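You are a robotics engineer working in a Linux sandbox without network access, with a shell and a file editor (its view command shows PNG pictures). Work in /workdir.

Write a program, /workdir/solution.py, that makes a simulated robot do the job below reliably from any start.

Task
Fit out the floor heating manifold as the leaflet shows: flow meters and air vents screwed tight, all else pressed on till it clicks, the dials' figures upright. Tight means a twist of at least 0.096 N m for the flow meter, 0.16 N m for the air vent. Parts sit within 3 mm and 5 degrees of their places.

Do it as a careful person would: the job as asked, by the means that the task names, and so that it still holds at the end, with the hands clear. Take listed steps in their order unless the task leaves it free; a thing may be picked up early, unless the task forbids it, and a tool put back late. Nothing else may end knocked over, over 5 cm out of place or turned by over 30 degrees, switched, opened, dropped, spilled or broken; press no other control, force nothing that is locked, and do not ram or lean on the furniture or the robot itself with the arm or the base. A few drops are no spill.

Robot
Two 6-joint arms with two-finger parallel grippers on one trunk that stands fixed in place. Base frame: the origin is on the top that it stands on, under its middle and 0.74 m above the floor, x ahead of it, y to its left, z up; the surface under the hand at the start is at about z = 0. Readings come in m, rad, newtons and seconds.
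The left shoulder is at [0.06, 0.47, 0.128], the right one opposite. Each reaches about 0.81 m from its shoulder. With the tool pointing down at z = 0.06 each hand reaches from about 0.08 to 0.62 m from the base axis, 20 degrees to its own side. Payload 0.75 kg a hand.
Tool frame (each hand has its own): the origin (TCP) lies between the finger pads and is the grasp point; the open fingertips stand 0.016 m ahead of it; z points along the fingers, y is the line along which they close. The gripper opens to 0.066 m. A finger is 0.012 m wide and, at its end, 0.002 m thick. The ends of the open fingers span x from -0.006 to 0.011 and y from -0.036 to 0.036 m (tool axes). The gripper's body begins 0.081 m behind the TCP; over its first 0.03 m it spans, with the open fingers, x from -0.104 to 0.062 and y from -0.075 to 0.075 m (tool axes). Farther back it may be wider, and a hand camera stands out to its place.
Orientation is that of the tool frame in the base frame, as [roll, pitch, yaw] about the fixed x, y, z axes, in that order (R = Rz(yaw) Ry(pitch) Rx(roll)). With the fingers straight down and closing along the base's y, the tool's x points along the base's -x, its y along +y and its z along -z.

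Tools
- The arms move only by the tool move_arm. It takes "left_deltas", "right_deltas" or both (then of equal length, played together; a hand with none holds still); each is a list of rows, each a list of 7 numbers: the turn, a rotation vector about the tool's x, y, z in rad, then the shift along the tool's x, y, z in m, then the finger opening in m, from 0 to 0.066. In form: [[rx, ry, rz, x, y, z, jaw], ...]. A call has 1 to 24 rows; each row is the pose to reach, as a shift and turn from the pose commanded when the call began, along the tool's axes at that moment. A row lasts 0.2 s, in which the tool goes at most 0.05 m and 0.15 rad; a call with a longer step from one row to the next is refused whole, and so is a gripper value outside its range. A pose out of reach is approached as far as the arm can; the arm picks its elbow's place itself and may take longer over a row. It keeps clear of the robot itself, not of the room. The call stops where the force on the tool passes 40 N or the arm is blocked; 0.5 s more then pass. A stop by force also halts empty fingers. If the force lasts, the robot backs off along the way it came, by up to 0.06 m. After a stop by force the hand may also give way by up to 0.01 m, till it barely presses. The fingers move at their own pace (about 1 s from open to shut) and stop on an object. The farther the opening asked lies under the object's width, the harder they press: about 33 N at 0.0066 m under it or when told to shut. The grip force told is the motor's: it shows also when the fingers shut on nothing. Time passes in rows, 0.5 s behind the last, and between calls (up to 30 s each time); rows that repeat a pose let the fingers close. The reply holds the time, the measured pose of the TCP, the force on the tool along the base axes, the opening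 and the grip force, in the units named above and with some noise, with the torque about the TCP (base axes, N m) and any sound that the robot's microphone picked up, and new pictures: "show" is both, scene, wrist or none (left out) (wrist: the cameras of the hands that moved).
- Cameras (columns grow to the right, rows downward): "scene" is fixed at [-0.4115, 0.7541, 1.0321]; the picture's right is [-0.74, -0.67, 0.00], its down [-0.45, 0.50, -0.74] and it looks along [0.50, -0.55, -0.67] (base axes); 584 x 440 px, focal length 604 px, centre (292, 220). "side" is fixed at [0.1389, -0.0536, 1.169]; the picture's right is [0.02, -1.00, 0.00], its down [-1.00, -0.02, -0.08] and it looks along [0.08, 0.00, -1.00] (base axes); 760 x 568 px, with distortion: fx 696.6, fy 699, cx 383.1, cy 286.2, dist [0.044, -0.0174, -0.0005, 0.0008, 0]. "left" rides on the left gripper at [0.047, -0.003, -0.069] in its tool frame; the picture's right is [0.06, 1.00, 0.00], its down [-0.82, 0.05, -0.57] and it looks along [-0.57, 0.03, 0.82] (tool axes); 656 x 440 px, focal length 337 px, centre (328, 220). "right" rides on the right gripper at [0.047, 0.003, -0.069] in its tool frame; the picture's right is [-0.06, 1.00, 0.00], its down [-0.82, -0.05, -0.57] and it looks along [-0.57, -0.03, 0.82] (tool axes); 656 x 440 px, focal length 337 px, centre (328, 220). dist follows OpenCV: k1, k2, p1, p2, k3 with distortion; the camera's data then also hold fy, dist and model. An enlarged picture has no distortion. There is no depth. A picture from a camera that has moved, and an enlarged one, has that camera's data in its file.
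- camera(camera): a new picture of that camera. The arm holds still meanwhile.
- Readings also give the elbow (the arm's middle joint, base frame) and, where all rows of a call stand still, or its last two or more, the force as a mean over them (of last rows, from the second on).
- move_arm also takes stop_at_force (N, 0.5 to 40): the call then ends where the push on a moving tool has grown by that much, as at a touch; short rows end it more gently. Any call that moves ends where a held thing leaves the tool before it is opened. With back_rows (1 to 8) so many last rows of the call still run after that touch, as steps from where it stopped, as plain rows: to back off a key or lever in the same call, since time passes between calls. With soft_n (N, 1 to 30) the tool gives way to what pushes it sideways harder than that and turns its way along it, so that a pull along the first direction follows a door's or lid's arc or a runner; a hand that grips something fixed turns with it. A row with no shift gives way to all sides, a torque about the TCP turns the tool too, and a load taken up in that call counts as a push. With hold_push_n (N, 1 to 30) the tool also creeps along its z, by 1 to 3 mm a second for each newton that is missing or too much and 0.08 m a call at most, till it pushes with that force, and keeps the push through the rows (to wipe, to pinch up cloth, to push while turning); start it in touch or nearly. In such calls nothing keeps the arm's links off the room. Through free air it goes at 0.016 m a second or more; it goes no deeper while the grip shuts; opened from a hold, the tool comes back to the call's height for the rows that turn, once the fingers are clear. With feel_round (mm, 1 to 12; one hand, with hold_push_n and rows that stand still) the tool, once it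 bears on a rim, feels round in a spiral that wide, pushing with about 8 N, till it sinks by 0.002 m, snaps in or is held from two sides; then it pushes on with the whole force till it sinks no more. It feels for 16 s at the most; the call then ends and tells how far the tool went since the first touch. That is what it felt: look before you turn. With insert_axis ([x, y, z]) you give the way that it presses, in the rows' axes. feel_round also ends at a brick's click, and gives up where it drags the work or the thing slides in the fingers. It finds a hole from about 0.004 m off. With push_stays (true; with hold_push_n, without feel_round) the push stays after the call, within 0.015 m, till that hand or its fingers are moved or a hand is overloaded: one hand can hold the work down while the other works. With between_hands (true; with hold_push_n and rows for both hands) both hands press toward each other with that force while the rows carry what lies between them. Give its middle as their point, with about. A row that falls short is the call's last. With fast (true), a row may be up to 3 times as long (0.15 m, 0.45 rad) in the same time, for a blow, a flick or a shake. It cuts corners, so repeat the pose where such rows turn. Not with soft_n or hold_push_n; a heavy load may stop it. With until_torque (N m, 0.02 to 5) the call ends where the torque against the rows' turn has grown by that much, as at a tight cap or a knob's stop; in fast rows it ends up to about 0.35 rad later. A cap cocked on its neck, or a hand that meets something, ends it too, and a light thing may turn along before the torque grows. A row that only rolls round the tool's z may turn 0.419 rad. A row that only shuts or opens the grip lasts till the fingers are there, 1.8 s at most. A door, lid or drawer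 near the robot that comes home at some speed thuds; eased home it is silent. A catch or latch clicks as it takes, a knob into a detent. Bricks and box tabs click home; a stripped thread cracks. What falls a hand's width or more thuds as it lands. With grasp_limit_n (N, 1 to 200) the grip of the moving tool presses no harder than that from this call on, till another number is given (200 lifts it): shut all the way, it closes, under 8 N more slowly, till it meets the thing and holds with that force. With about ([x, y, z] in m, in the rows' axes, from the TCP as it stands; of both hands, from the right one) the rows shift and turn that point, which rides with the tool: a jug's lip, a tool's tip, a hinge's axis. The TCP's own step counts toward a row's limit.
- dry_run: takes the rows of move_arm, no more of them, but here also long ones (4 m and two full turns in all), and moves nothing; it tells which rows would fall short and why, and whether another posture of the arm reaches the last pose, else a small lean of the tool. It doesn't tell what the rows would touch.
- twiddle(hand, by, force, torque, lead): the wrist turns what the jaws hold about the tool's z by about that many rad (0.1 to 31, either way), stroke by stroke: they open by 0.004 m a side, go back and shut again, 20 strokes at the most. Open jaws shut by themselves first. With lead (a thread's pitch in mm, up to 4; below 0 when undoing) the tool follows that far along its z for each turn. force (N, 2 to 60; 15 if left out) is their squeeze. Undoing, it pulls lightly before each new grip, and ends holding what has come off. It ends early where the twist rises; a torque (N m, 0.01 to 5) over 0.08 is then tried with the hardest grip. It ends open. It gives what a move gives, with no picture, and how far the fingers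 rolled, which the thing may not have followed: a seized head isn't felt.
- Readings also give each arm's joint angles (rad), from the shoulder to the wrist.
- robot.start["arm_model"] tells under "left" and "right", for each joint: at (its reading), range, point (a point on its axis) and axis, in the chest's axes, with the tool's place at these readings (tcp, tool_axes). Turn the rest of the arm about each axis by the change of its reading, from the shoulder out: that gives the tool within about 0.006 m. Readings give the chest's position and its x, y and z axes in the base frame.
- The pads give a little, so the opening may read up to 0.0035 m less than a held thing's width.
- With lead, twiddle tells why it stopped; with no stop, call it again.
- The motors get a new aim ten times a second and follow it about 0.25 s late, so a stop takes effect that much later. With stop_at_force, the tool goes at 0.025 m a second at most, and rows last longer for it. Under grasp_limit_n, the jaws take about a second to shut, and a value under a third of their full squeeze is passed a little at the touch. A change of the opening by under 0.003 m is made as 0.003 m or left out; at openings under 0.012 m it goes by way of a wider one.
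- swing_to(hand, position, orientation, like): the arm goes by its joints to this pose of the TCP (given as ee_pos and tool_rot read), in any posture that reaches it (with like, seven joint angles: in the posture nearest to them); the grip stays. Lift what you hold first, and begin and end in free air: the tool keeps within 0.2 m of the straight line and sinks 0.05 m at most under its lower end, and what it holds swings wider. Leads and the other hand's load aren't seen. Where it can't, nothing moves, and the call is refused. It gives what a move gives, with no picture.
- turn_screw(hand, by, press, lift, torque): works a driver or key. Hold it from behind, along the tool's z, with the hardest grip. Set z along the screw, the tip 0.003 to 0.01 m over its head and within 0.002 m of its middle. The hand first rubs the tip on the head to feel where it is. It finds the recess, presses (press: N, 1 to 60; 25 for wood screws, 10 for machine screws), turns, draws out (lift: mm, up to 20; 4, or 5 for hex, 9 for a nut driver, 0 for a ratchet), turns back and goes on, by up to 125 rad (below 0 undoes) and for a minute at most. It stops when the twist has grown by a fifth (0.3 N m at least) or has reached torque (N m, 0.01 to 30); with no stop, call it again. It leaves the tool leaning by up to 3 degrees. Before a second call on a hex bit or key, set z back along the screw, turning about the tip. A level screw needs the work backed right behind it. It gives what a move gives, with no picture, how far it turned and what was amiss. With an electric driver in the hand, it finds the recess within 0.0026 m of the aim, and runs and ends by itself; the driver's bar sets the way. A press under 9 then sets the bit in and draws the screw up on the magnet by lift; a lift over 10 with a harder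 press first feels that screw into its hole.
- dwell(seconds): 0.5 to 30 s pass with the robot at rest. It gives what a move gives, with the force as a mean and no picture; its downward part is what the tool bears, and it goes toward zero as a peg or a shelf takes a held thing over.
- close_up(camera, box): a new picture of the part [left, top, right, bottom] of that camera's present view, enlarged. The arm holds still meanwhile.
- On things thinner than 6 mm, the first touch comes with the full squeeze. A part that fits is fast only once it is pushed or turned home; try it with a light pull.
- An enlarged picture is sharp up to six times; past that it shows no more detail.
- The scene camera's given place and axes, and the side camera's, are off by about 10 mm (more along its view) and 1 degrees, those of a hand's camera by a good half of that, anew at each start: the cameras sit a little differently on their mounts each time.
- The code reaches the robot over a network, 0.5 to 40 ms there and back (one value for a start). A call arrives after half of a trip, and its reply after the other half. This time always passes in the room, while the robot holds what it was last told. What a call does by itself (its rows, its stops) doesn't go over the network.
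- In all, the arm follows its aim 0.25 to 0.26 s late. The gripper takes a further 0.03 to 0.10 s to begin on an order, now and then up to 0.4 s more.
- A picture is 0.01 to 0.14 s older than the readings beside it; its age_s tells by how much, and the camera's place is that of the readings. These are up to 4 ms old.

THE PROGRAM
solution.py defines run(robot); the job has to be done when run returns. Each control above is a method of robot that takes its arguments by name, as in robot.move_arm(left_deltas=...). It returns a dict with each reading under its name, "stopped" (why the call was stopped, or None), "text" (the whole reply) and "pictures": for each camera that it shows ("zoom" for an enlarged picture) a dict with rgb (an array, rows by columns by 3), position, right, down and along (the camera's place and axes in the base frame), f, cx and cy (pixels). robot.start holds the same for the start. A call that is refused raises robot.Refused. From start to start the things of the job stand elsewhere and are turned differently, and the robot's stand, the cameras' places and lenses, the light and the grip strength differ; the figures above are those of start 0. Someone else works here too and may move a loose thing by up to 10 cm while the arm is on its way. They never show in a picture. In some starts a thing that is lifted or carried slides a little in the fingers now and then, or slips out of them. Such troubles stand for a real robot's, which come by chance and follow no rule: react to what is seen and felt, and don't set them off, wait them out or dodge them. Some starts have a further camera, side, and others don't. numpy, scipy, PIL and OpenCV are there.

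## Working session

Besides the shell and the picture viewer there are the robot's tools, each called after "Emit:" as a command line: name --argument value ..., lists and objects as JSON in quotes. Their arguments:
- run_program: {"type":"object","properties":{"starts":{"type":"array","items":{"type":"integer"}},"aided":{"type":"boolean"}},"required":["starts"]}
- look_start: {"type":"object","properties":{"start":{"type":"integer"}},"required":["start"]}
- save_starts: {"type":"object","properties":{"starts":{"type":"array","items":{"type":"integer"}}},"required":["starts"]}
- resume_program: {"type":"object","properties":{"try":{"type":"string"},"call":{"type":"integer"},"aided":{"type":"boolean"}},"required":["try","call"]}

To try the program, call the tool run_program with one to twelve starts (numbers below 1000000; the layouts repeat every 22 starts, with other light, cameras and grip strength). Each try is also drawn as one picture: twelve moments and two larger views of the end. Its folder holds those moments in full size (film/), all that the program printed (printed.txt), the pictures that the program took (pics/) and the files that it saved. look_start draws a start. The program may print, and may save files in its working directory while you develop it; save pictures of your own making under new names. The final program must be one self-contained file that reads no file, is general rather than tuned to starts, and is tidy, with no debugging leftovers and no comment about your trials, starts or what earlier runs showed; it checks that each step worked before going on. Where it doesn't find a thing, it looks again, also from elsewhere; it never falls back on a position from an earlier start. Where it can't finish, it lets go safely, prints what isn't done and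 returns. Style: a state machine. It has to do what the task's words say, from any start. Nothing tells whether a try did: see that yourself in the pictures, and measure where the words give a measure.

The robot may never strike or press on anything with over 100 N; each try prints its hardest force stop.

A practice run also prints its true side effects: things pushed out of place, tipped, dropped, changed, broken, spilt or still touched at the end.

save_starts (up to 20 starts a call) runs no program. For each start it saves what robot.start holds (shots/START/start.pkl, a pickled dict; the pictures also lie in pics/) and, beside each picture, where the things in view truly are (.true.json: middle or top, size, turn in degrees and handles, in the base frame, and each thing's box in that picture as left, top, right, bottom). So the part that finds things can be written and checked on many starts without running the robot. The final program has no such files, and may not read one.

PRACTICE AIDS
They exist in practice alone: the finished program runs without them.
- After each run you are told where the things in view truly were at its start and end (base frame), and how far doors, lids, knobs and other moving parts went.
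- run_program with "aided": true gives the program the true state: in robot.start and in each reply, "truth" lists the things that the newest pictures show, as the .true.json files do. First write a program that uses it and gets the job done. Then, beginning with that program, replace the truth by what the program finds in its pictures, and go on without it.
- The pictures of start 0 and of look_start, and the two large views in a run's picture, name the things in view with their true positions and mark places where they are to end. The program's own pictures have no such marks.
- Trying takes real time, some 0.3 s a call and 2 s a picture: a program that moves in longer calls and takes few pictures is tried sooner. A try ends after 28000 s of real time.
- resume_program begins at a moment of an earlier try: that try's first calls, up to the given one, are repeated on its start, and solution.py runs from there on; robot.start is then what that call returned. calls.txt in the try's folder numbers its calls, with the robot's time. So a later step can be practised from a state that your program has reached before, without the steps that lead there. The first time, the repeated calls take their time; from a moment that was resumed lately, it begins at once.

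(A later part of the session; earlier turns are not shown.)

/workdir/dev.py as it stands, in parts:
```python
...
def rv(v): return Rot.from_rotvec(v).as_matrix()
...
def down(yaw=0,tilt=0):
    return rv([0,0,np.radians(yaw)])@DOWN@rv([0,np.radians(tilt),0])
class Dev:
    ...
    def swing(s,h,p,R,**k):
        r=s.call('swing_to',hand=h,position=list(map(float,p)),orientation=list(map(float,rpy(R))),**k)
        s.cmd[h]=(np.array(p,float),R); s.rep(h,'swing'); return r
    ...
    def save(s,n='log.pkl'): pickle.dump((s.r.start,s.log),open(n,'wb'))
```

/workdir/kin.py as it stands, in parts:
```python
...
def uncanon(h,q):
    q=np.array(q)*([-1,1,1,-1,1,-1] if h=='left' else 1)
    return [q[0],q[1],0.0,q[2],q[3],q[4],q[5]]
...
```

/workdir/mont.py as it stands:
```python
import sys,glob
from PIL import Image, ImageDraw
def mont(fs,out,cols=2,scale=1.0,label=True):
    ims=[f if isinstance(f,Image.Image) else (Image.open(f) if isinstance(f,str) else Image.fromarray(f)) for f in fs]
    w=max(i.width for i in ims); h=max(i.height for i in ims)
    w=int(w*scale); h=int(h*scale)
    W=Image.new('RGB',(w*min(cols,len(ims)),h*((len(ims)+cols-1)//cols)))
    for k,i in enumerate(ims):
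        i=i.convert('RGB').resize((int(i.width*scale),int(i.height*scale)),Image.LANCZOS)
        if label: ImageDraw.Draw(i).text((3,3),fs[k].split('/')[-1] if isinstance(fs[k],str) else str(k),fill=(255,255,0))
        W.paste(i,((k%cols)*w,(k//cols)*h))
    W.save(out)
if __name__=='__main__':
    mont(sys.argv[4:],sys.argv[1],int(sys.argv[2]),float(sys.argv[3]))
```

```bash
cd /workdir; ls runs/005_start1/pics/*.png | xargs -n1 basename | tr '\n' ' '; python3 mont.py v/a.png 2 1 $(ls runs/005_start1/pics/*_left.png | tail -n +2); python3 mont.py v/b.png 2 1 $(ls runs/005_start1/pics/*_right.png | tail -n +2|head -4); python3 mont.py v/c.png 3 1 $(ls runs/005_start1/pics/*_zoom.png)
```

```text
000_left.png 000_right.png 000_scene.png 000_side.png 002_left.png 004_left.png 007_left.png 010_left.png 012_left.png 014_left.png 016_right.png 019_right.png 021_right.png 023_right.png 026_right.png 027_zoom.png 028_zoom.png 029_zoom.png 030_zoom.png 031_zoom.png 
```

View /workdir/v/a.png

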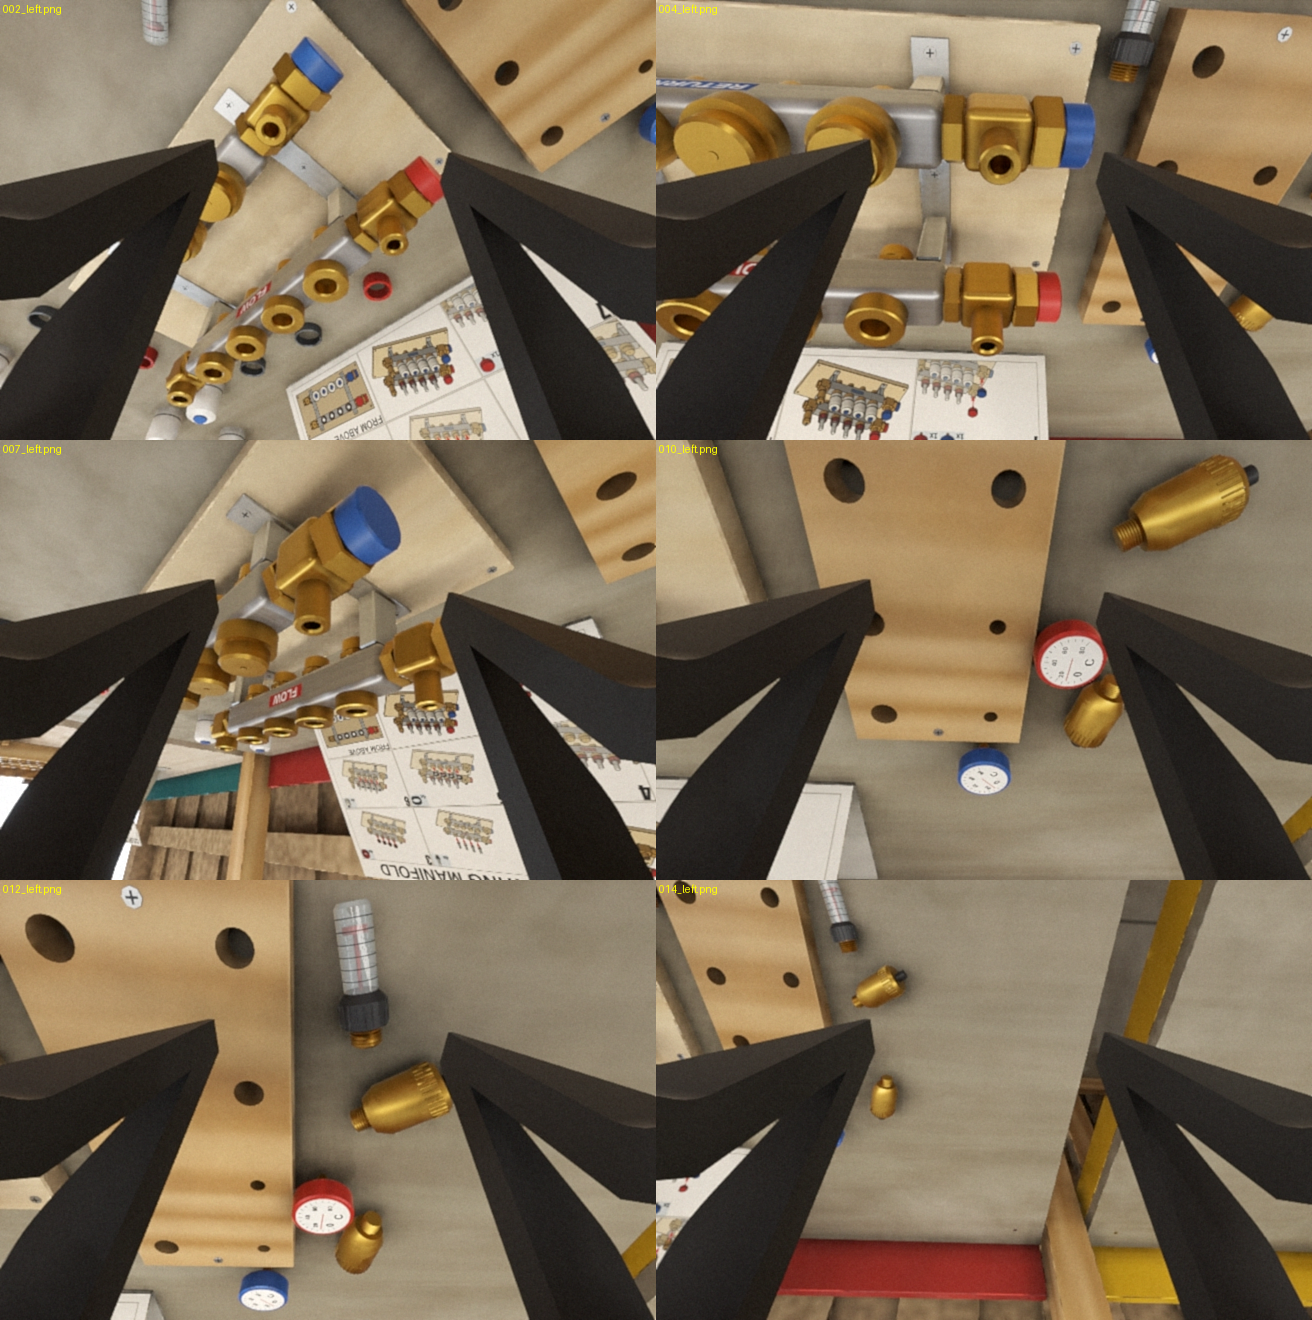

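View /workdir/v/b.png

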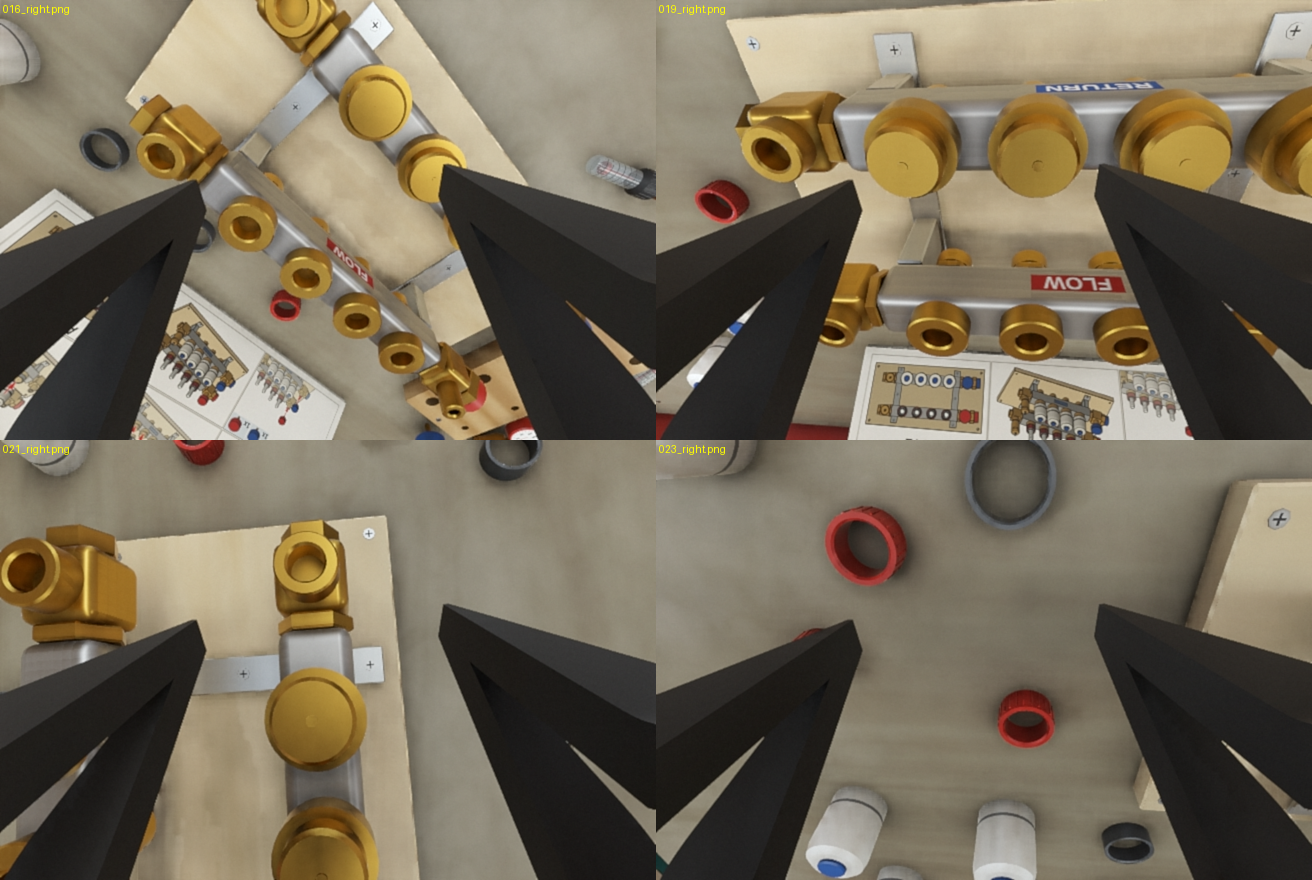

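View /workdir/v/c.png

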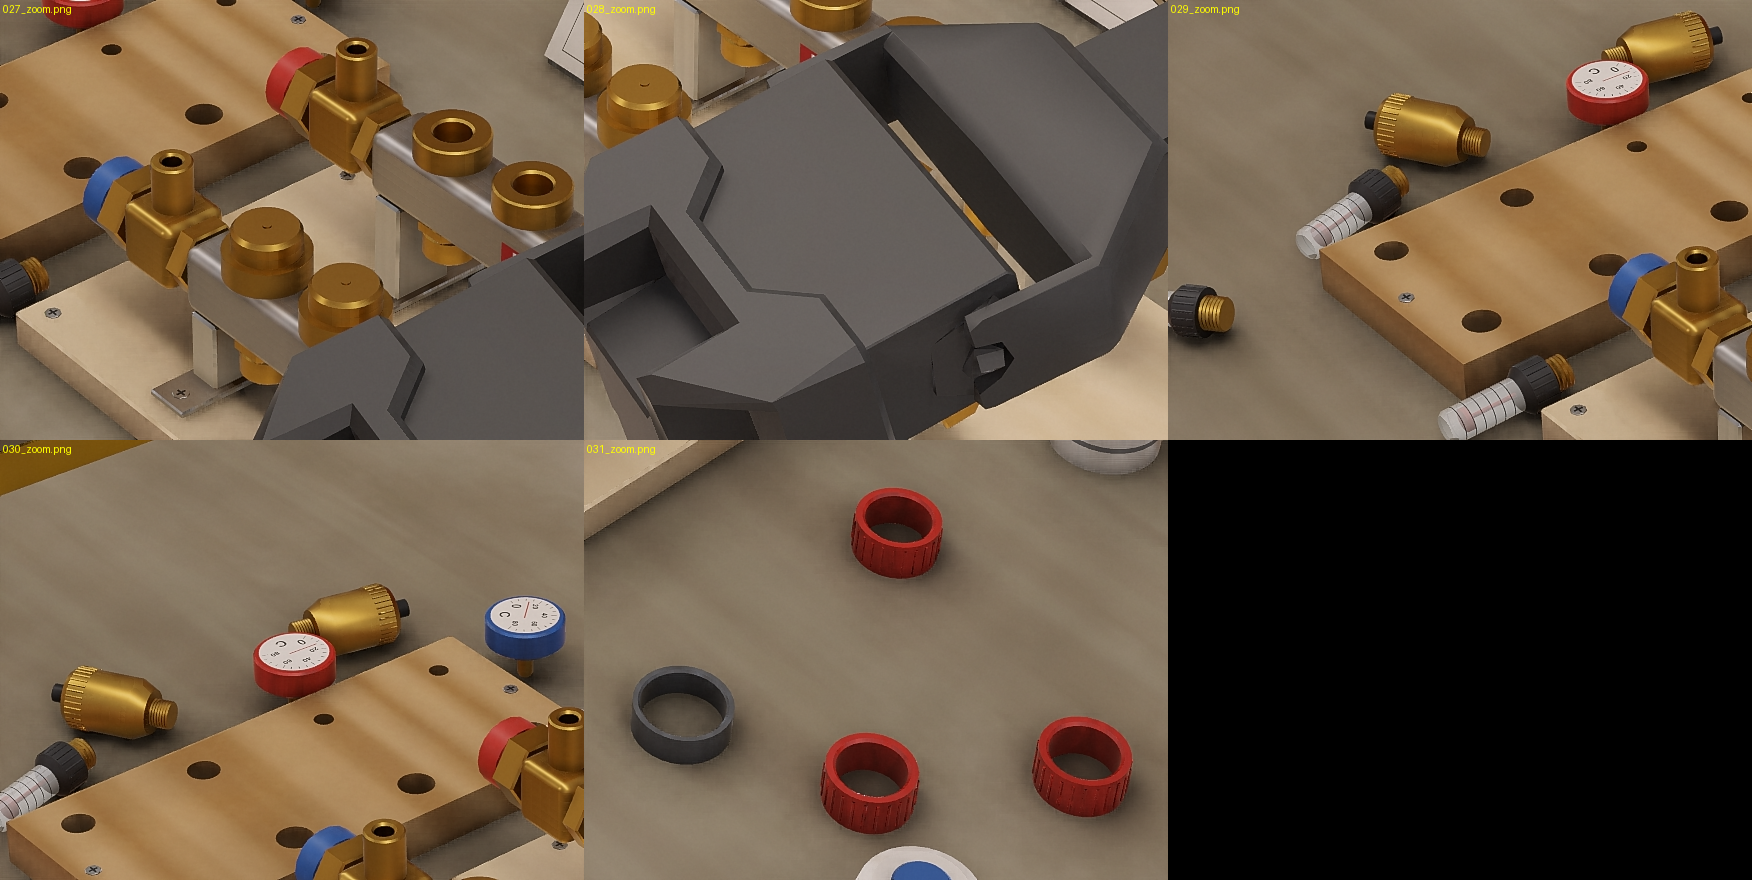

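```bash
cd /workdir; cat > ba0.py <<'EOF'
import json,numpy as np
from scipy.optimize import least_squares
from dev import rv,Rot
obs={
'runs/003_start1/pics/008_zoom':dict(DF=(272,109),F1=(415,126),F2=(528,134),F3=(640,140),DR=(250,335),R1=(399,343),R2=(512,349),R3=(626,356),Snl=(173,447),Bln=(351,445),Blm=(364,286),Cnl=(147,474),Cfl=(187,90)),
'runs/003_start1/pics/009_zoom':dict(F2=(115,133),F3=(228,141),F4=(341,147),VF=(476,155),R2=(100,349),R3=(213,357),R4=(327,364),VR=(463,381),Sfr=(553,160),Snr=(543,498),Brm=(374,313),Brn=(366,472),Cfr=(578,140),Cnr=(567,526)),
'runs/003_start1/pics/010_zoom':dict(L4=(381,153),L3=(368,243),L2=(355,336),L1=(342,431),H4=(478,160),H3=(467,250),H2=(456,342),H1=(444,437),Kf=(431,136),Kn=(390,456),Qfl=(355,121),Qfr=(515,130),Qnr=(472,474),Qnl=(308,464),DF=(618,222),DR=(607,375),F1=(713,239),R1=(702,384),Snl=(553,449),Bln=(671,448),Blm=(680,343)),
'runs/005_start1/pics/027_zoom':dict(DF=(356,48),DR=(172,160),F1=(453,130),F2=(533,182),R1=(266,227),R2=(346,283),Snl=(53,313),Sfl=(346,175),Bln=(181,394),H4=(204,114),H3=(82,168),L4=(112,49),Kf=(298,20),Cnl=(17,311)),
'runs/005_start1/pics/029_zoom':dict(L1=(223,251),L2=(349,197),L3=(469,146),H1=(314,321),H2=(440,265),H3=(561,211),Kn=(238,297),DR=(529,258),Snl=(410,410),Qnl=(152,254),Qnr=(297,362)),
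'runs/005_start1/pics/002_left':dict(DR=(270,130),DF=(393,244),F1=(326,283),F2=(282,319),F3=(245,348),F4=(211,373),VF=(178,398),Snl=(291,6),Sfl=(439,161),Bln=(229,105),Blm=(304,167),Brm=(185,288),H3=(507,73),H4=(552,136),L4=(646,66),Kf=(605,117),Qfr=(541,171)),
'runs/005_start1/pics/004_left':dict(DR=(342,165),DF=(332,346),F1=(220,327),R2=(56,155),Snl=(419,48),Bln=(274,52),Blm=(278,175),Sfl=(380,264),H1=(552,62),Kn=(629,34),H2=(609,175),H4=(456,307)),
'runs/005_start1/pics/016_right':dict(R4=(378,106),VF=(158,157),F4=(245,229),F3=(304,275),F2=(355,320),F1=(400,357),DF=(452,412),Brn=(375,25),Brm=(295,106),Blm=(448,268),Sfr=(144,100)),
'runs/005_start1/pics/019_right':dict(VR=(113,155),R4=(248,165),R3=(381,166),R2=(529,163),F4=(275,338),F3=(375,346),Snr=(96,43),Brn=(238,49),Bln=(639,30),Blm=(578,173),Cnr=(70,19)),
'runs/005_start1/pics/021_right':dict(VR=(305,122),VF=(24,130),R4=(310,281),Snr=(369,93),Brn=(370,224),Brm=(243,234),Cnr=(386,76)),
}
cams={k:json.load(open(k+'.json')) for k in obs}
names=sorted({n for o in obs.values() for n in o})
def ray(c,uv):
    return np.array(c['along'])+np.array(c['right'])*(uv[0]-c['cx'])/c['f']+np.array(c['down'])*(uv[1]-c['cy'])/c['f']
X0=[]
for n in names:
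    k=[k for k in obs if n in obs[k]][0]; d=ray(cams[k],obs[k][n]); p=np.array(cams[k]['position']); z=0.09 if n[0] in 'DFRV' else 0.015
    X0.append(p+d*(z-p[2])/d[2])
X0=np.array(X0)
grp={k:(0 if '003_' in k else 1 if 'zoom' in k else i) for i,k in enumerate(obs)}
def res(x):
    X=x[:len(names)*3].reshape(-1,3); C=x[len(names)*3:].reshape(-1,6); r=[]
    ix={n:i for i,n in enumerate(names)}
    for k in obs:
        c=cams[k]; g=C[grp[k]]; R=np.array([c['right'],c['down'],c['along']])@rv(g[:3]).T; p=np.array(c['position'])+g[3:]
        for n,uv in obs[k].items():
            q=R@(X[ix[n]]-p); r+= [c['f']*q[0]/q[2]+c['cx']-uv[0]-.5,c['f']*q[1]/q[2]+c['cy']-uv[1]-.5]
    for i,g in enumerate(C): r+=list(g[:3]/(0.015 if i<2 else .06)*.5)+list(g[3:]/0.01*.5)
    r.append((X[ix['F1'],1]-X[ix['F4'],1]-0.15)*1e4)
    for a in ['Snl','Sfl','Snr']: r.append((X[ix[a],2]-X[ix['Sfr'],2])*1e4)
    for a in ['L1','L2','L3','L4','H1','H2','H3','Qfl','Qfr','Qnl','Qnr']: r.append((X[ix[a],2]-X[ix['H4'],2])*1e4)
    for a in ['Cnl','Cfl','Cnr','Cfr']: r.append((X[ix[a],2]-X[ix['Sfr'],2])*1e3)
    return np.array(r)
s=least_squares(res,np.r_[X0.ravel(),np.zeros(60)],loss='soft_l1')
X=s.x[:len(names)*3].reshape(-1,3); print(np.sqrt(np.mean(s.fun**2)))
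P=dict(zip(names,X)); o=(P['Snl']+P['Sfl']+P['Snr']+P['Sfr'])/4; print(o)
d=P['F1']+P['R1']-P['F4']-P['R4']; a=np.arctan2(-d[0],d[1]); print('yaw',np.degrees(a))
for n in names: print(n,np.round(rv([0,0,-a])@(P[n]-o)*1e3,1))
C=s.x[len(names)*3:].reshape(-1,6)
for k in obs: print(k[-10:],np.degrees(C[grp[k],:3]).round(1),(C[grp[k],3:]*1e3).round(1))
EOF
python3 ba0.py
```

```text
12.851732330635448
[ 0.3646 -0.0696  0.0205]
yaw 0.1502595718348321
Blm [-0.1 99.6  2.4]
Bln [-77.3  99.3   1.8]
Brm [ -0.3 -99.3   6. ]
Brn [-76.5 -99.4   3.9]
Cfl [ 93.1 194.2  -0. ]
Cfr [  95.1 -193.8   -0. ]
Cnl [-96.1 192.1   0.4]
Cnr [ -94.3 -193.6   -1.3]
DF [ 48.6 137.7 103.2]
DR [-51.1 137.1  88.3]
F1 [48.8 75.3 92.2]
F2 [48.4 24.9 93.7]
F3 [ 47.8 -24.7  95.6]
F4 [ 47.6 -74.7  96.2]
H1 [-80.8 257.9   4.2]
H2 [-10.7 258.9   4.2]
H3 [ 58.3 259.    4.2]
H4 [127.  259.4   4.2]
Kf [145.2 295.6   4.5]
Kn [-96.9 293.7   4.9]
L1 [-81.  329.9   4.2]
L2 [-10.6 330.7   4.2]
L3 [ 59.7 331.1   4.2]
L4 [126.4 330.9   4.2]
Qfl [153.  353.6   4.2]
Qfr [154.1 236.3   4.2]
Qnl [-106.7  349.3    4.2]
Qnr [-105.1  235.8    4.2]
R1 [-51.7  73.9  89. ]
R2 [-50.4  24.7  89.3]
R3 [-49.7 -24.8  89.4]
R4 [-50.4 -74.   89.7]
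Sfl [ 81.9 182.8   0. ]
Sfr [  84.1 -182.    -0. ]
Snl [-83.6 181.7  -0. ]
Snr [ -82.4 -182.5    0. ]
VF [  48.2 -133.9   96.9]
VR [ -50.7 -134.    80.3]
s/008_zoom [-0.6 -1.4 -0.4] [-12.7  -2.4  -8.2]
s/009_zoom [-0.6 -1.4 -0.4] [-12.7  -2.4  -8.2]
s/010_zoom [-0.6 -1.4 -0.4] [-12.7  -2.4  -8.2]
s/027_zoom [-0.1 -1.1  0.2] [ 5.6  7.1 -5.9]
s/029_zoom [-0.1 -1.1  0.2] [ 5.6  7.1 -5.9]
s/002_left [-0.6 -0.3 -0.1] [-3.8  1.2  6.6]
s/004_left [-0.2 -0.2 -0.4] [-0.4 -0.1  5.6]
/016_right [-5.8  0.   0.1] [ 2.9 -1.6 -0.4]
/019_right [-5.1 -0.8  0.7] [ 4.8 -2.9 -6. ]
/021_right [-5.7 -2.7 -0.7] [ 1.9 -1.   8.3]
```

```bash
cd /workdir; cat >> ba0.py <<'EOF'
i=0
for k in obs:
    print(k[-10:],{n:tuple(s.fun[i+2*j:i+2*j+2].round(0).astype(int).tolist()) for j,n in enumerate(obs[k]) if np.abs(s.fun[i+2*j:i+2*j+2]).max()>1.5}); i+=2*len(obs[k])
print(s.status,s.nfev)
EOF
python3 ba0.py | tail -11
```

```text
s/008_zoom {'DF': (-1, -2), 'DR': (4, 0), 'R1': (0, 3), 'Cnl': (0, -2)}
s/009_zoom {'R4': (0, 2)}
s/010_zoom {'L4': (0, 4), 'H4': (0, 2), 'DF': (0, 3), 'F1': (0, -2), 'R1': (0, -2)}
s/027_zoom {'F1': (-1, 2), 'R2': (1, -3), 'H4': (112, -49), 'H3': (120, -53), 'L4': (110, -45), 'Cnl': (-2, 0)}
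s/029_zoom {}
s/002_left {'Kf': (2, 1), 'Qfr': (0, 3)}
s/004_left {'H2': (-100, -2)}
/016_right {'R4': (-2, 3), 'F4': (0, -2), 'F3': (1, 3)}
/019_right {'F4': (3, 2), 'F3': (-1, -2)}
/021_right {}
2 39
```

```bash
cd /workdir; sed -i 's/H4=(204,114),H3=(82,168),L4=(112,49)/H3=(204,114),H2=(82,168),L3=(112,49)/; s/H2=(609,175)/L2=(609,175)/' ba0.py; python3 ba0.py
```

```text
0.6977180565794122
[ 0.3634 -0.069   0.0197]
yaw -0.08282180163124087
Blm [-0.  99.5  2.6]
Bln [-77.2  99.1   2.2]
Brm [ -0.1 -99.4   5.3]
Brn [-76.5 -99.6   4. ]
Cfl [ 93.3 194.3  -0. ]
Cfr [  95.1 -193.8   -0. ]
Cnl [-95.8 192.1   0.5]
Cnr [ -94.2 -193.7   -1.4]
DF [ 48.6 137.2 103.5]
DR [-51.  136.5  88.7]
F1 [48.9 74.9 92.5]
F2 [48.5 24.5 94. ]
F3 [ 48.  -25.1  95.5]
F4 [ 47.8 -75.2  95.8]
H1 [-80.5 258.4   3.8]
H2 [-11.1 258.7   3.8]
H3 [ 58.9 259.3   3.8]
H4 [129.3 259.8   3.8]
Kf [145.6 296.5   3.1]
Kn [-96.7 294.2   4.8]
L1 [-80.9 330.3   3.8]
L2 [-10.9 330.8   3.8]
L3 [ 59.4 331.4   3.8]
L4 [129.4 331.6   3.8]
Qfl [153.6 354.1   3.8]
Qfr [154.6 236.8   3.8]
Qnl [-106.6  349.8    3.8]
Qnr [-104.9  236.     3.9]
R1 [-51.3  73.5  89.6]
R2 [-50.2  24.3  89.4]
R3 [-49.6 -25.2  89.6]
R4 [-50.2 -74.5  89.7]
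Sfl [ 81.6 182.8   0. ]
Sfr [  84.1 -182.    -0. ]
Snl [-83.5 181.7  -0. ]
Snr [ -82.3 -182.5    0. ]
VF [  48.4 -134.3   96.4]
VR [ -50.5 -134.4   80.1]
s/008_zoom [-0.4 -1.4 -0.6] [-13.   -4.9  -8.5]
s/009_zoom [-0.4 -1.4 -0.6] [-13.   -4.9  -8.5]
s/010_zoom [-0.4 -1.4 -0.6] [-13.   -4.9  -8.5]
s/027_zoom [-0.1 -0.8  0.2] [10.7 10.3 -3. ]
s/029_zoom [-0.1 -0.8  0.2] [10.7 10.3 -3. ]
s/002_left [-0.4 -0.3 -0.3] [-4.1  0.9  6.7]
s/004_left [ 0.1 -0.2 -0.7] [-0.8 -0.3  5.2]
/016_right [-5.7  0.1 -0.2] [ 1.7 -1.4 -1.2]
/019_right [-5.  -0.7  0.5] [ 3.8 -2.7 -6.6]
/021_right [-5.5 -2.5 -0.9] [ 0.8 -0.9  7.4]
s/008_zoom {'DR': (4, 0), 'R1': (0, 2), 'Cnl': (0, -2)}
s/009_zoom {'R4': (0, 2)}
s/010_zoom {'Qfr': (-2, 0), 'DF': (0, 3), 'F1': (0, -2), 'R1': (0, -2)}
s/027_zoom {'F1': (-1, 2), 'Cnl': (-2, 1)}
s/029_zoom {'Qnr': (0, 2)}
s/002_left {'Qfr': (0, 2)}
s/004_left {}
/016_right {'R4': (-2, 3), 'VF': (0, -2), 'F4': (0, -2), 'F3': (1, 3)}
/019_right {'F4': (3, 2), 'F3': (-1, -2)}
/021_right {}
2 36
```

```bash
cd /workdir; cat > solution.py <<'EOF'
import os,sys,time
def run(robot):
    t0=time.time()
    sys.path.insert(0,'/workdir')
    from dev import Dev,down,np,rv
    import kin
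    d=Dev(robot)
    rng=np.random.default_rng(int(robot.start['left_ee_pos'][0]*1e4))
    d.swing('right',[0.30,-0.55,0.3],down(0))
    for h,sg in (('left',1),('right',-1)):
        n=0
        while n<20:
            if h=='left': p=np.array([rng.uniform(.2,.42),rng.uniform(-.06,.36),rng.uniform(.15,.25)])
            else: p=np.array([rng.uniform(.2,.42),rng.uniform(-.3,.0),rng.uniform(.15,.25)])
            R=rv(np.r_[rng.normal(size=2)*0.3,0])@down(rng.uniform(-150,60)*sg)
            if R[2,2]>-0.75: continue
            q=kin.ik(h,p,R)
            if q is None or (q<kin.LIM[:,0]+.1).any() or (q>kin.LIM[:,1]-.1).any() or q[2]<.5 or abs(q[3])>1.3: continue
            c=p+R@[.047,0,-.069]; a=R@[-.45,0,.89]; t=c+a*(0.05-c[2])/a[2]
            if abs(t[0]-.35)>.09 or not -0.22<t[1]<0.3: continue
            if (p+R@[-.11,0,-.08])[0]>0.55: continue
            try: d.swing(h,p,R,like=kin.uncanon(h,q))
            except robot.Refused as e: print(e); continue
            if n%5==4:
                d.go(h,jaw=[0.045,0.03,0.0,0.066][n//5],hold=2)
            d.pic(h); n+=1
        d.swing(h,[0.30,0.55*sg,0.3],down(0))
    d.save()
    print('T',t0,time.time())
EOF
```

```text
(no output)
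```

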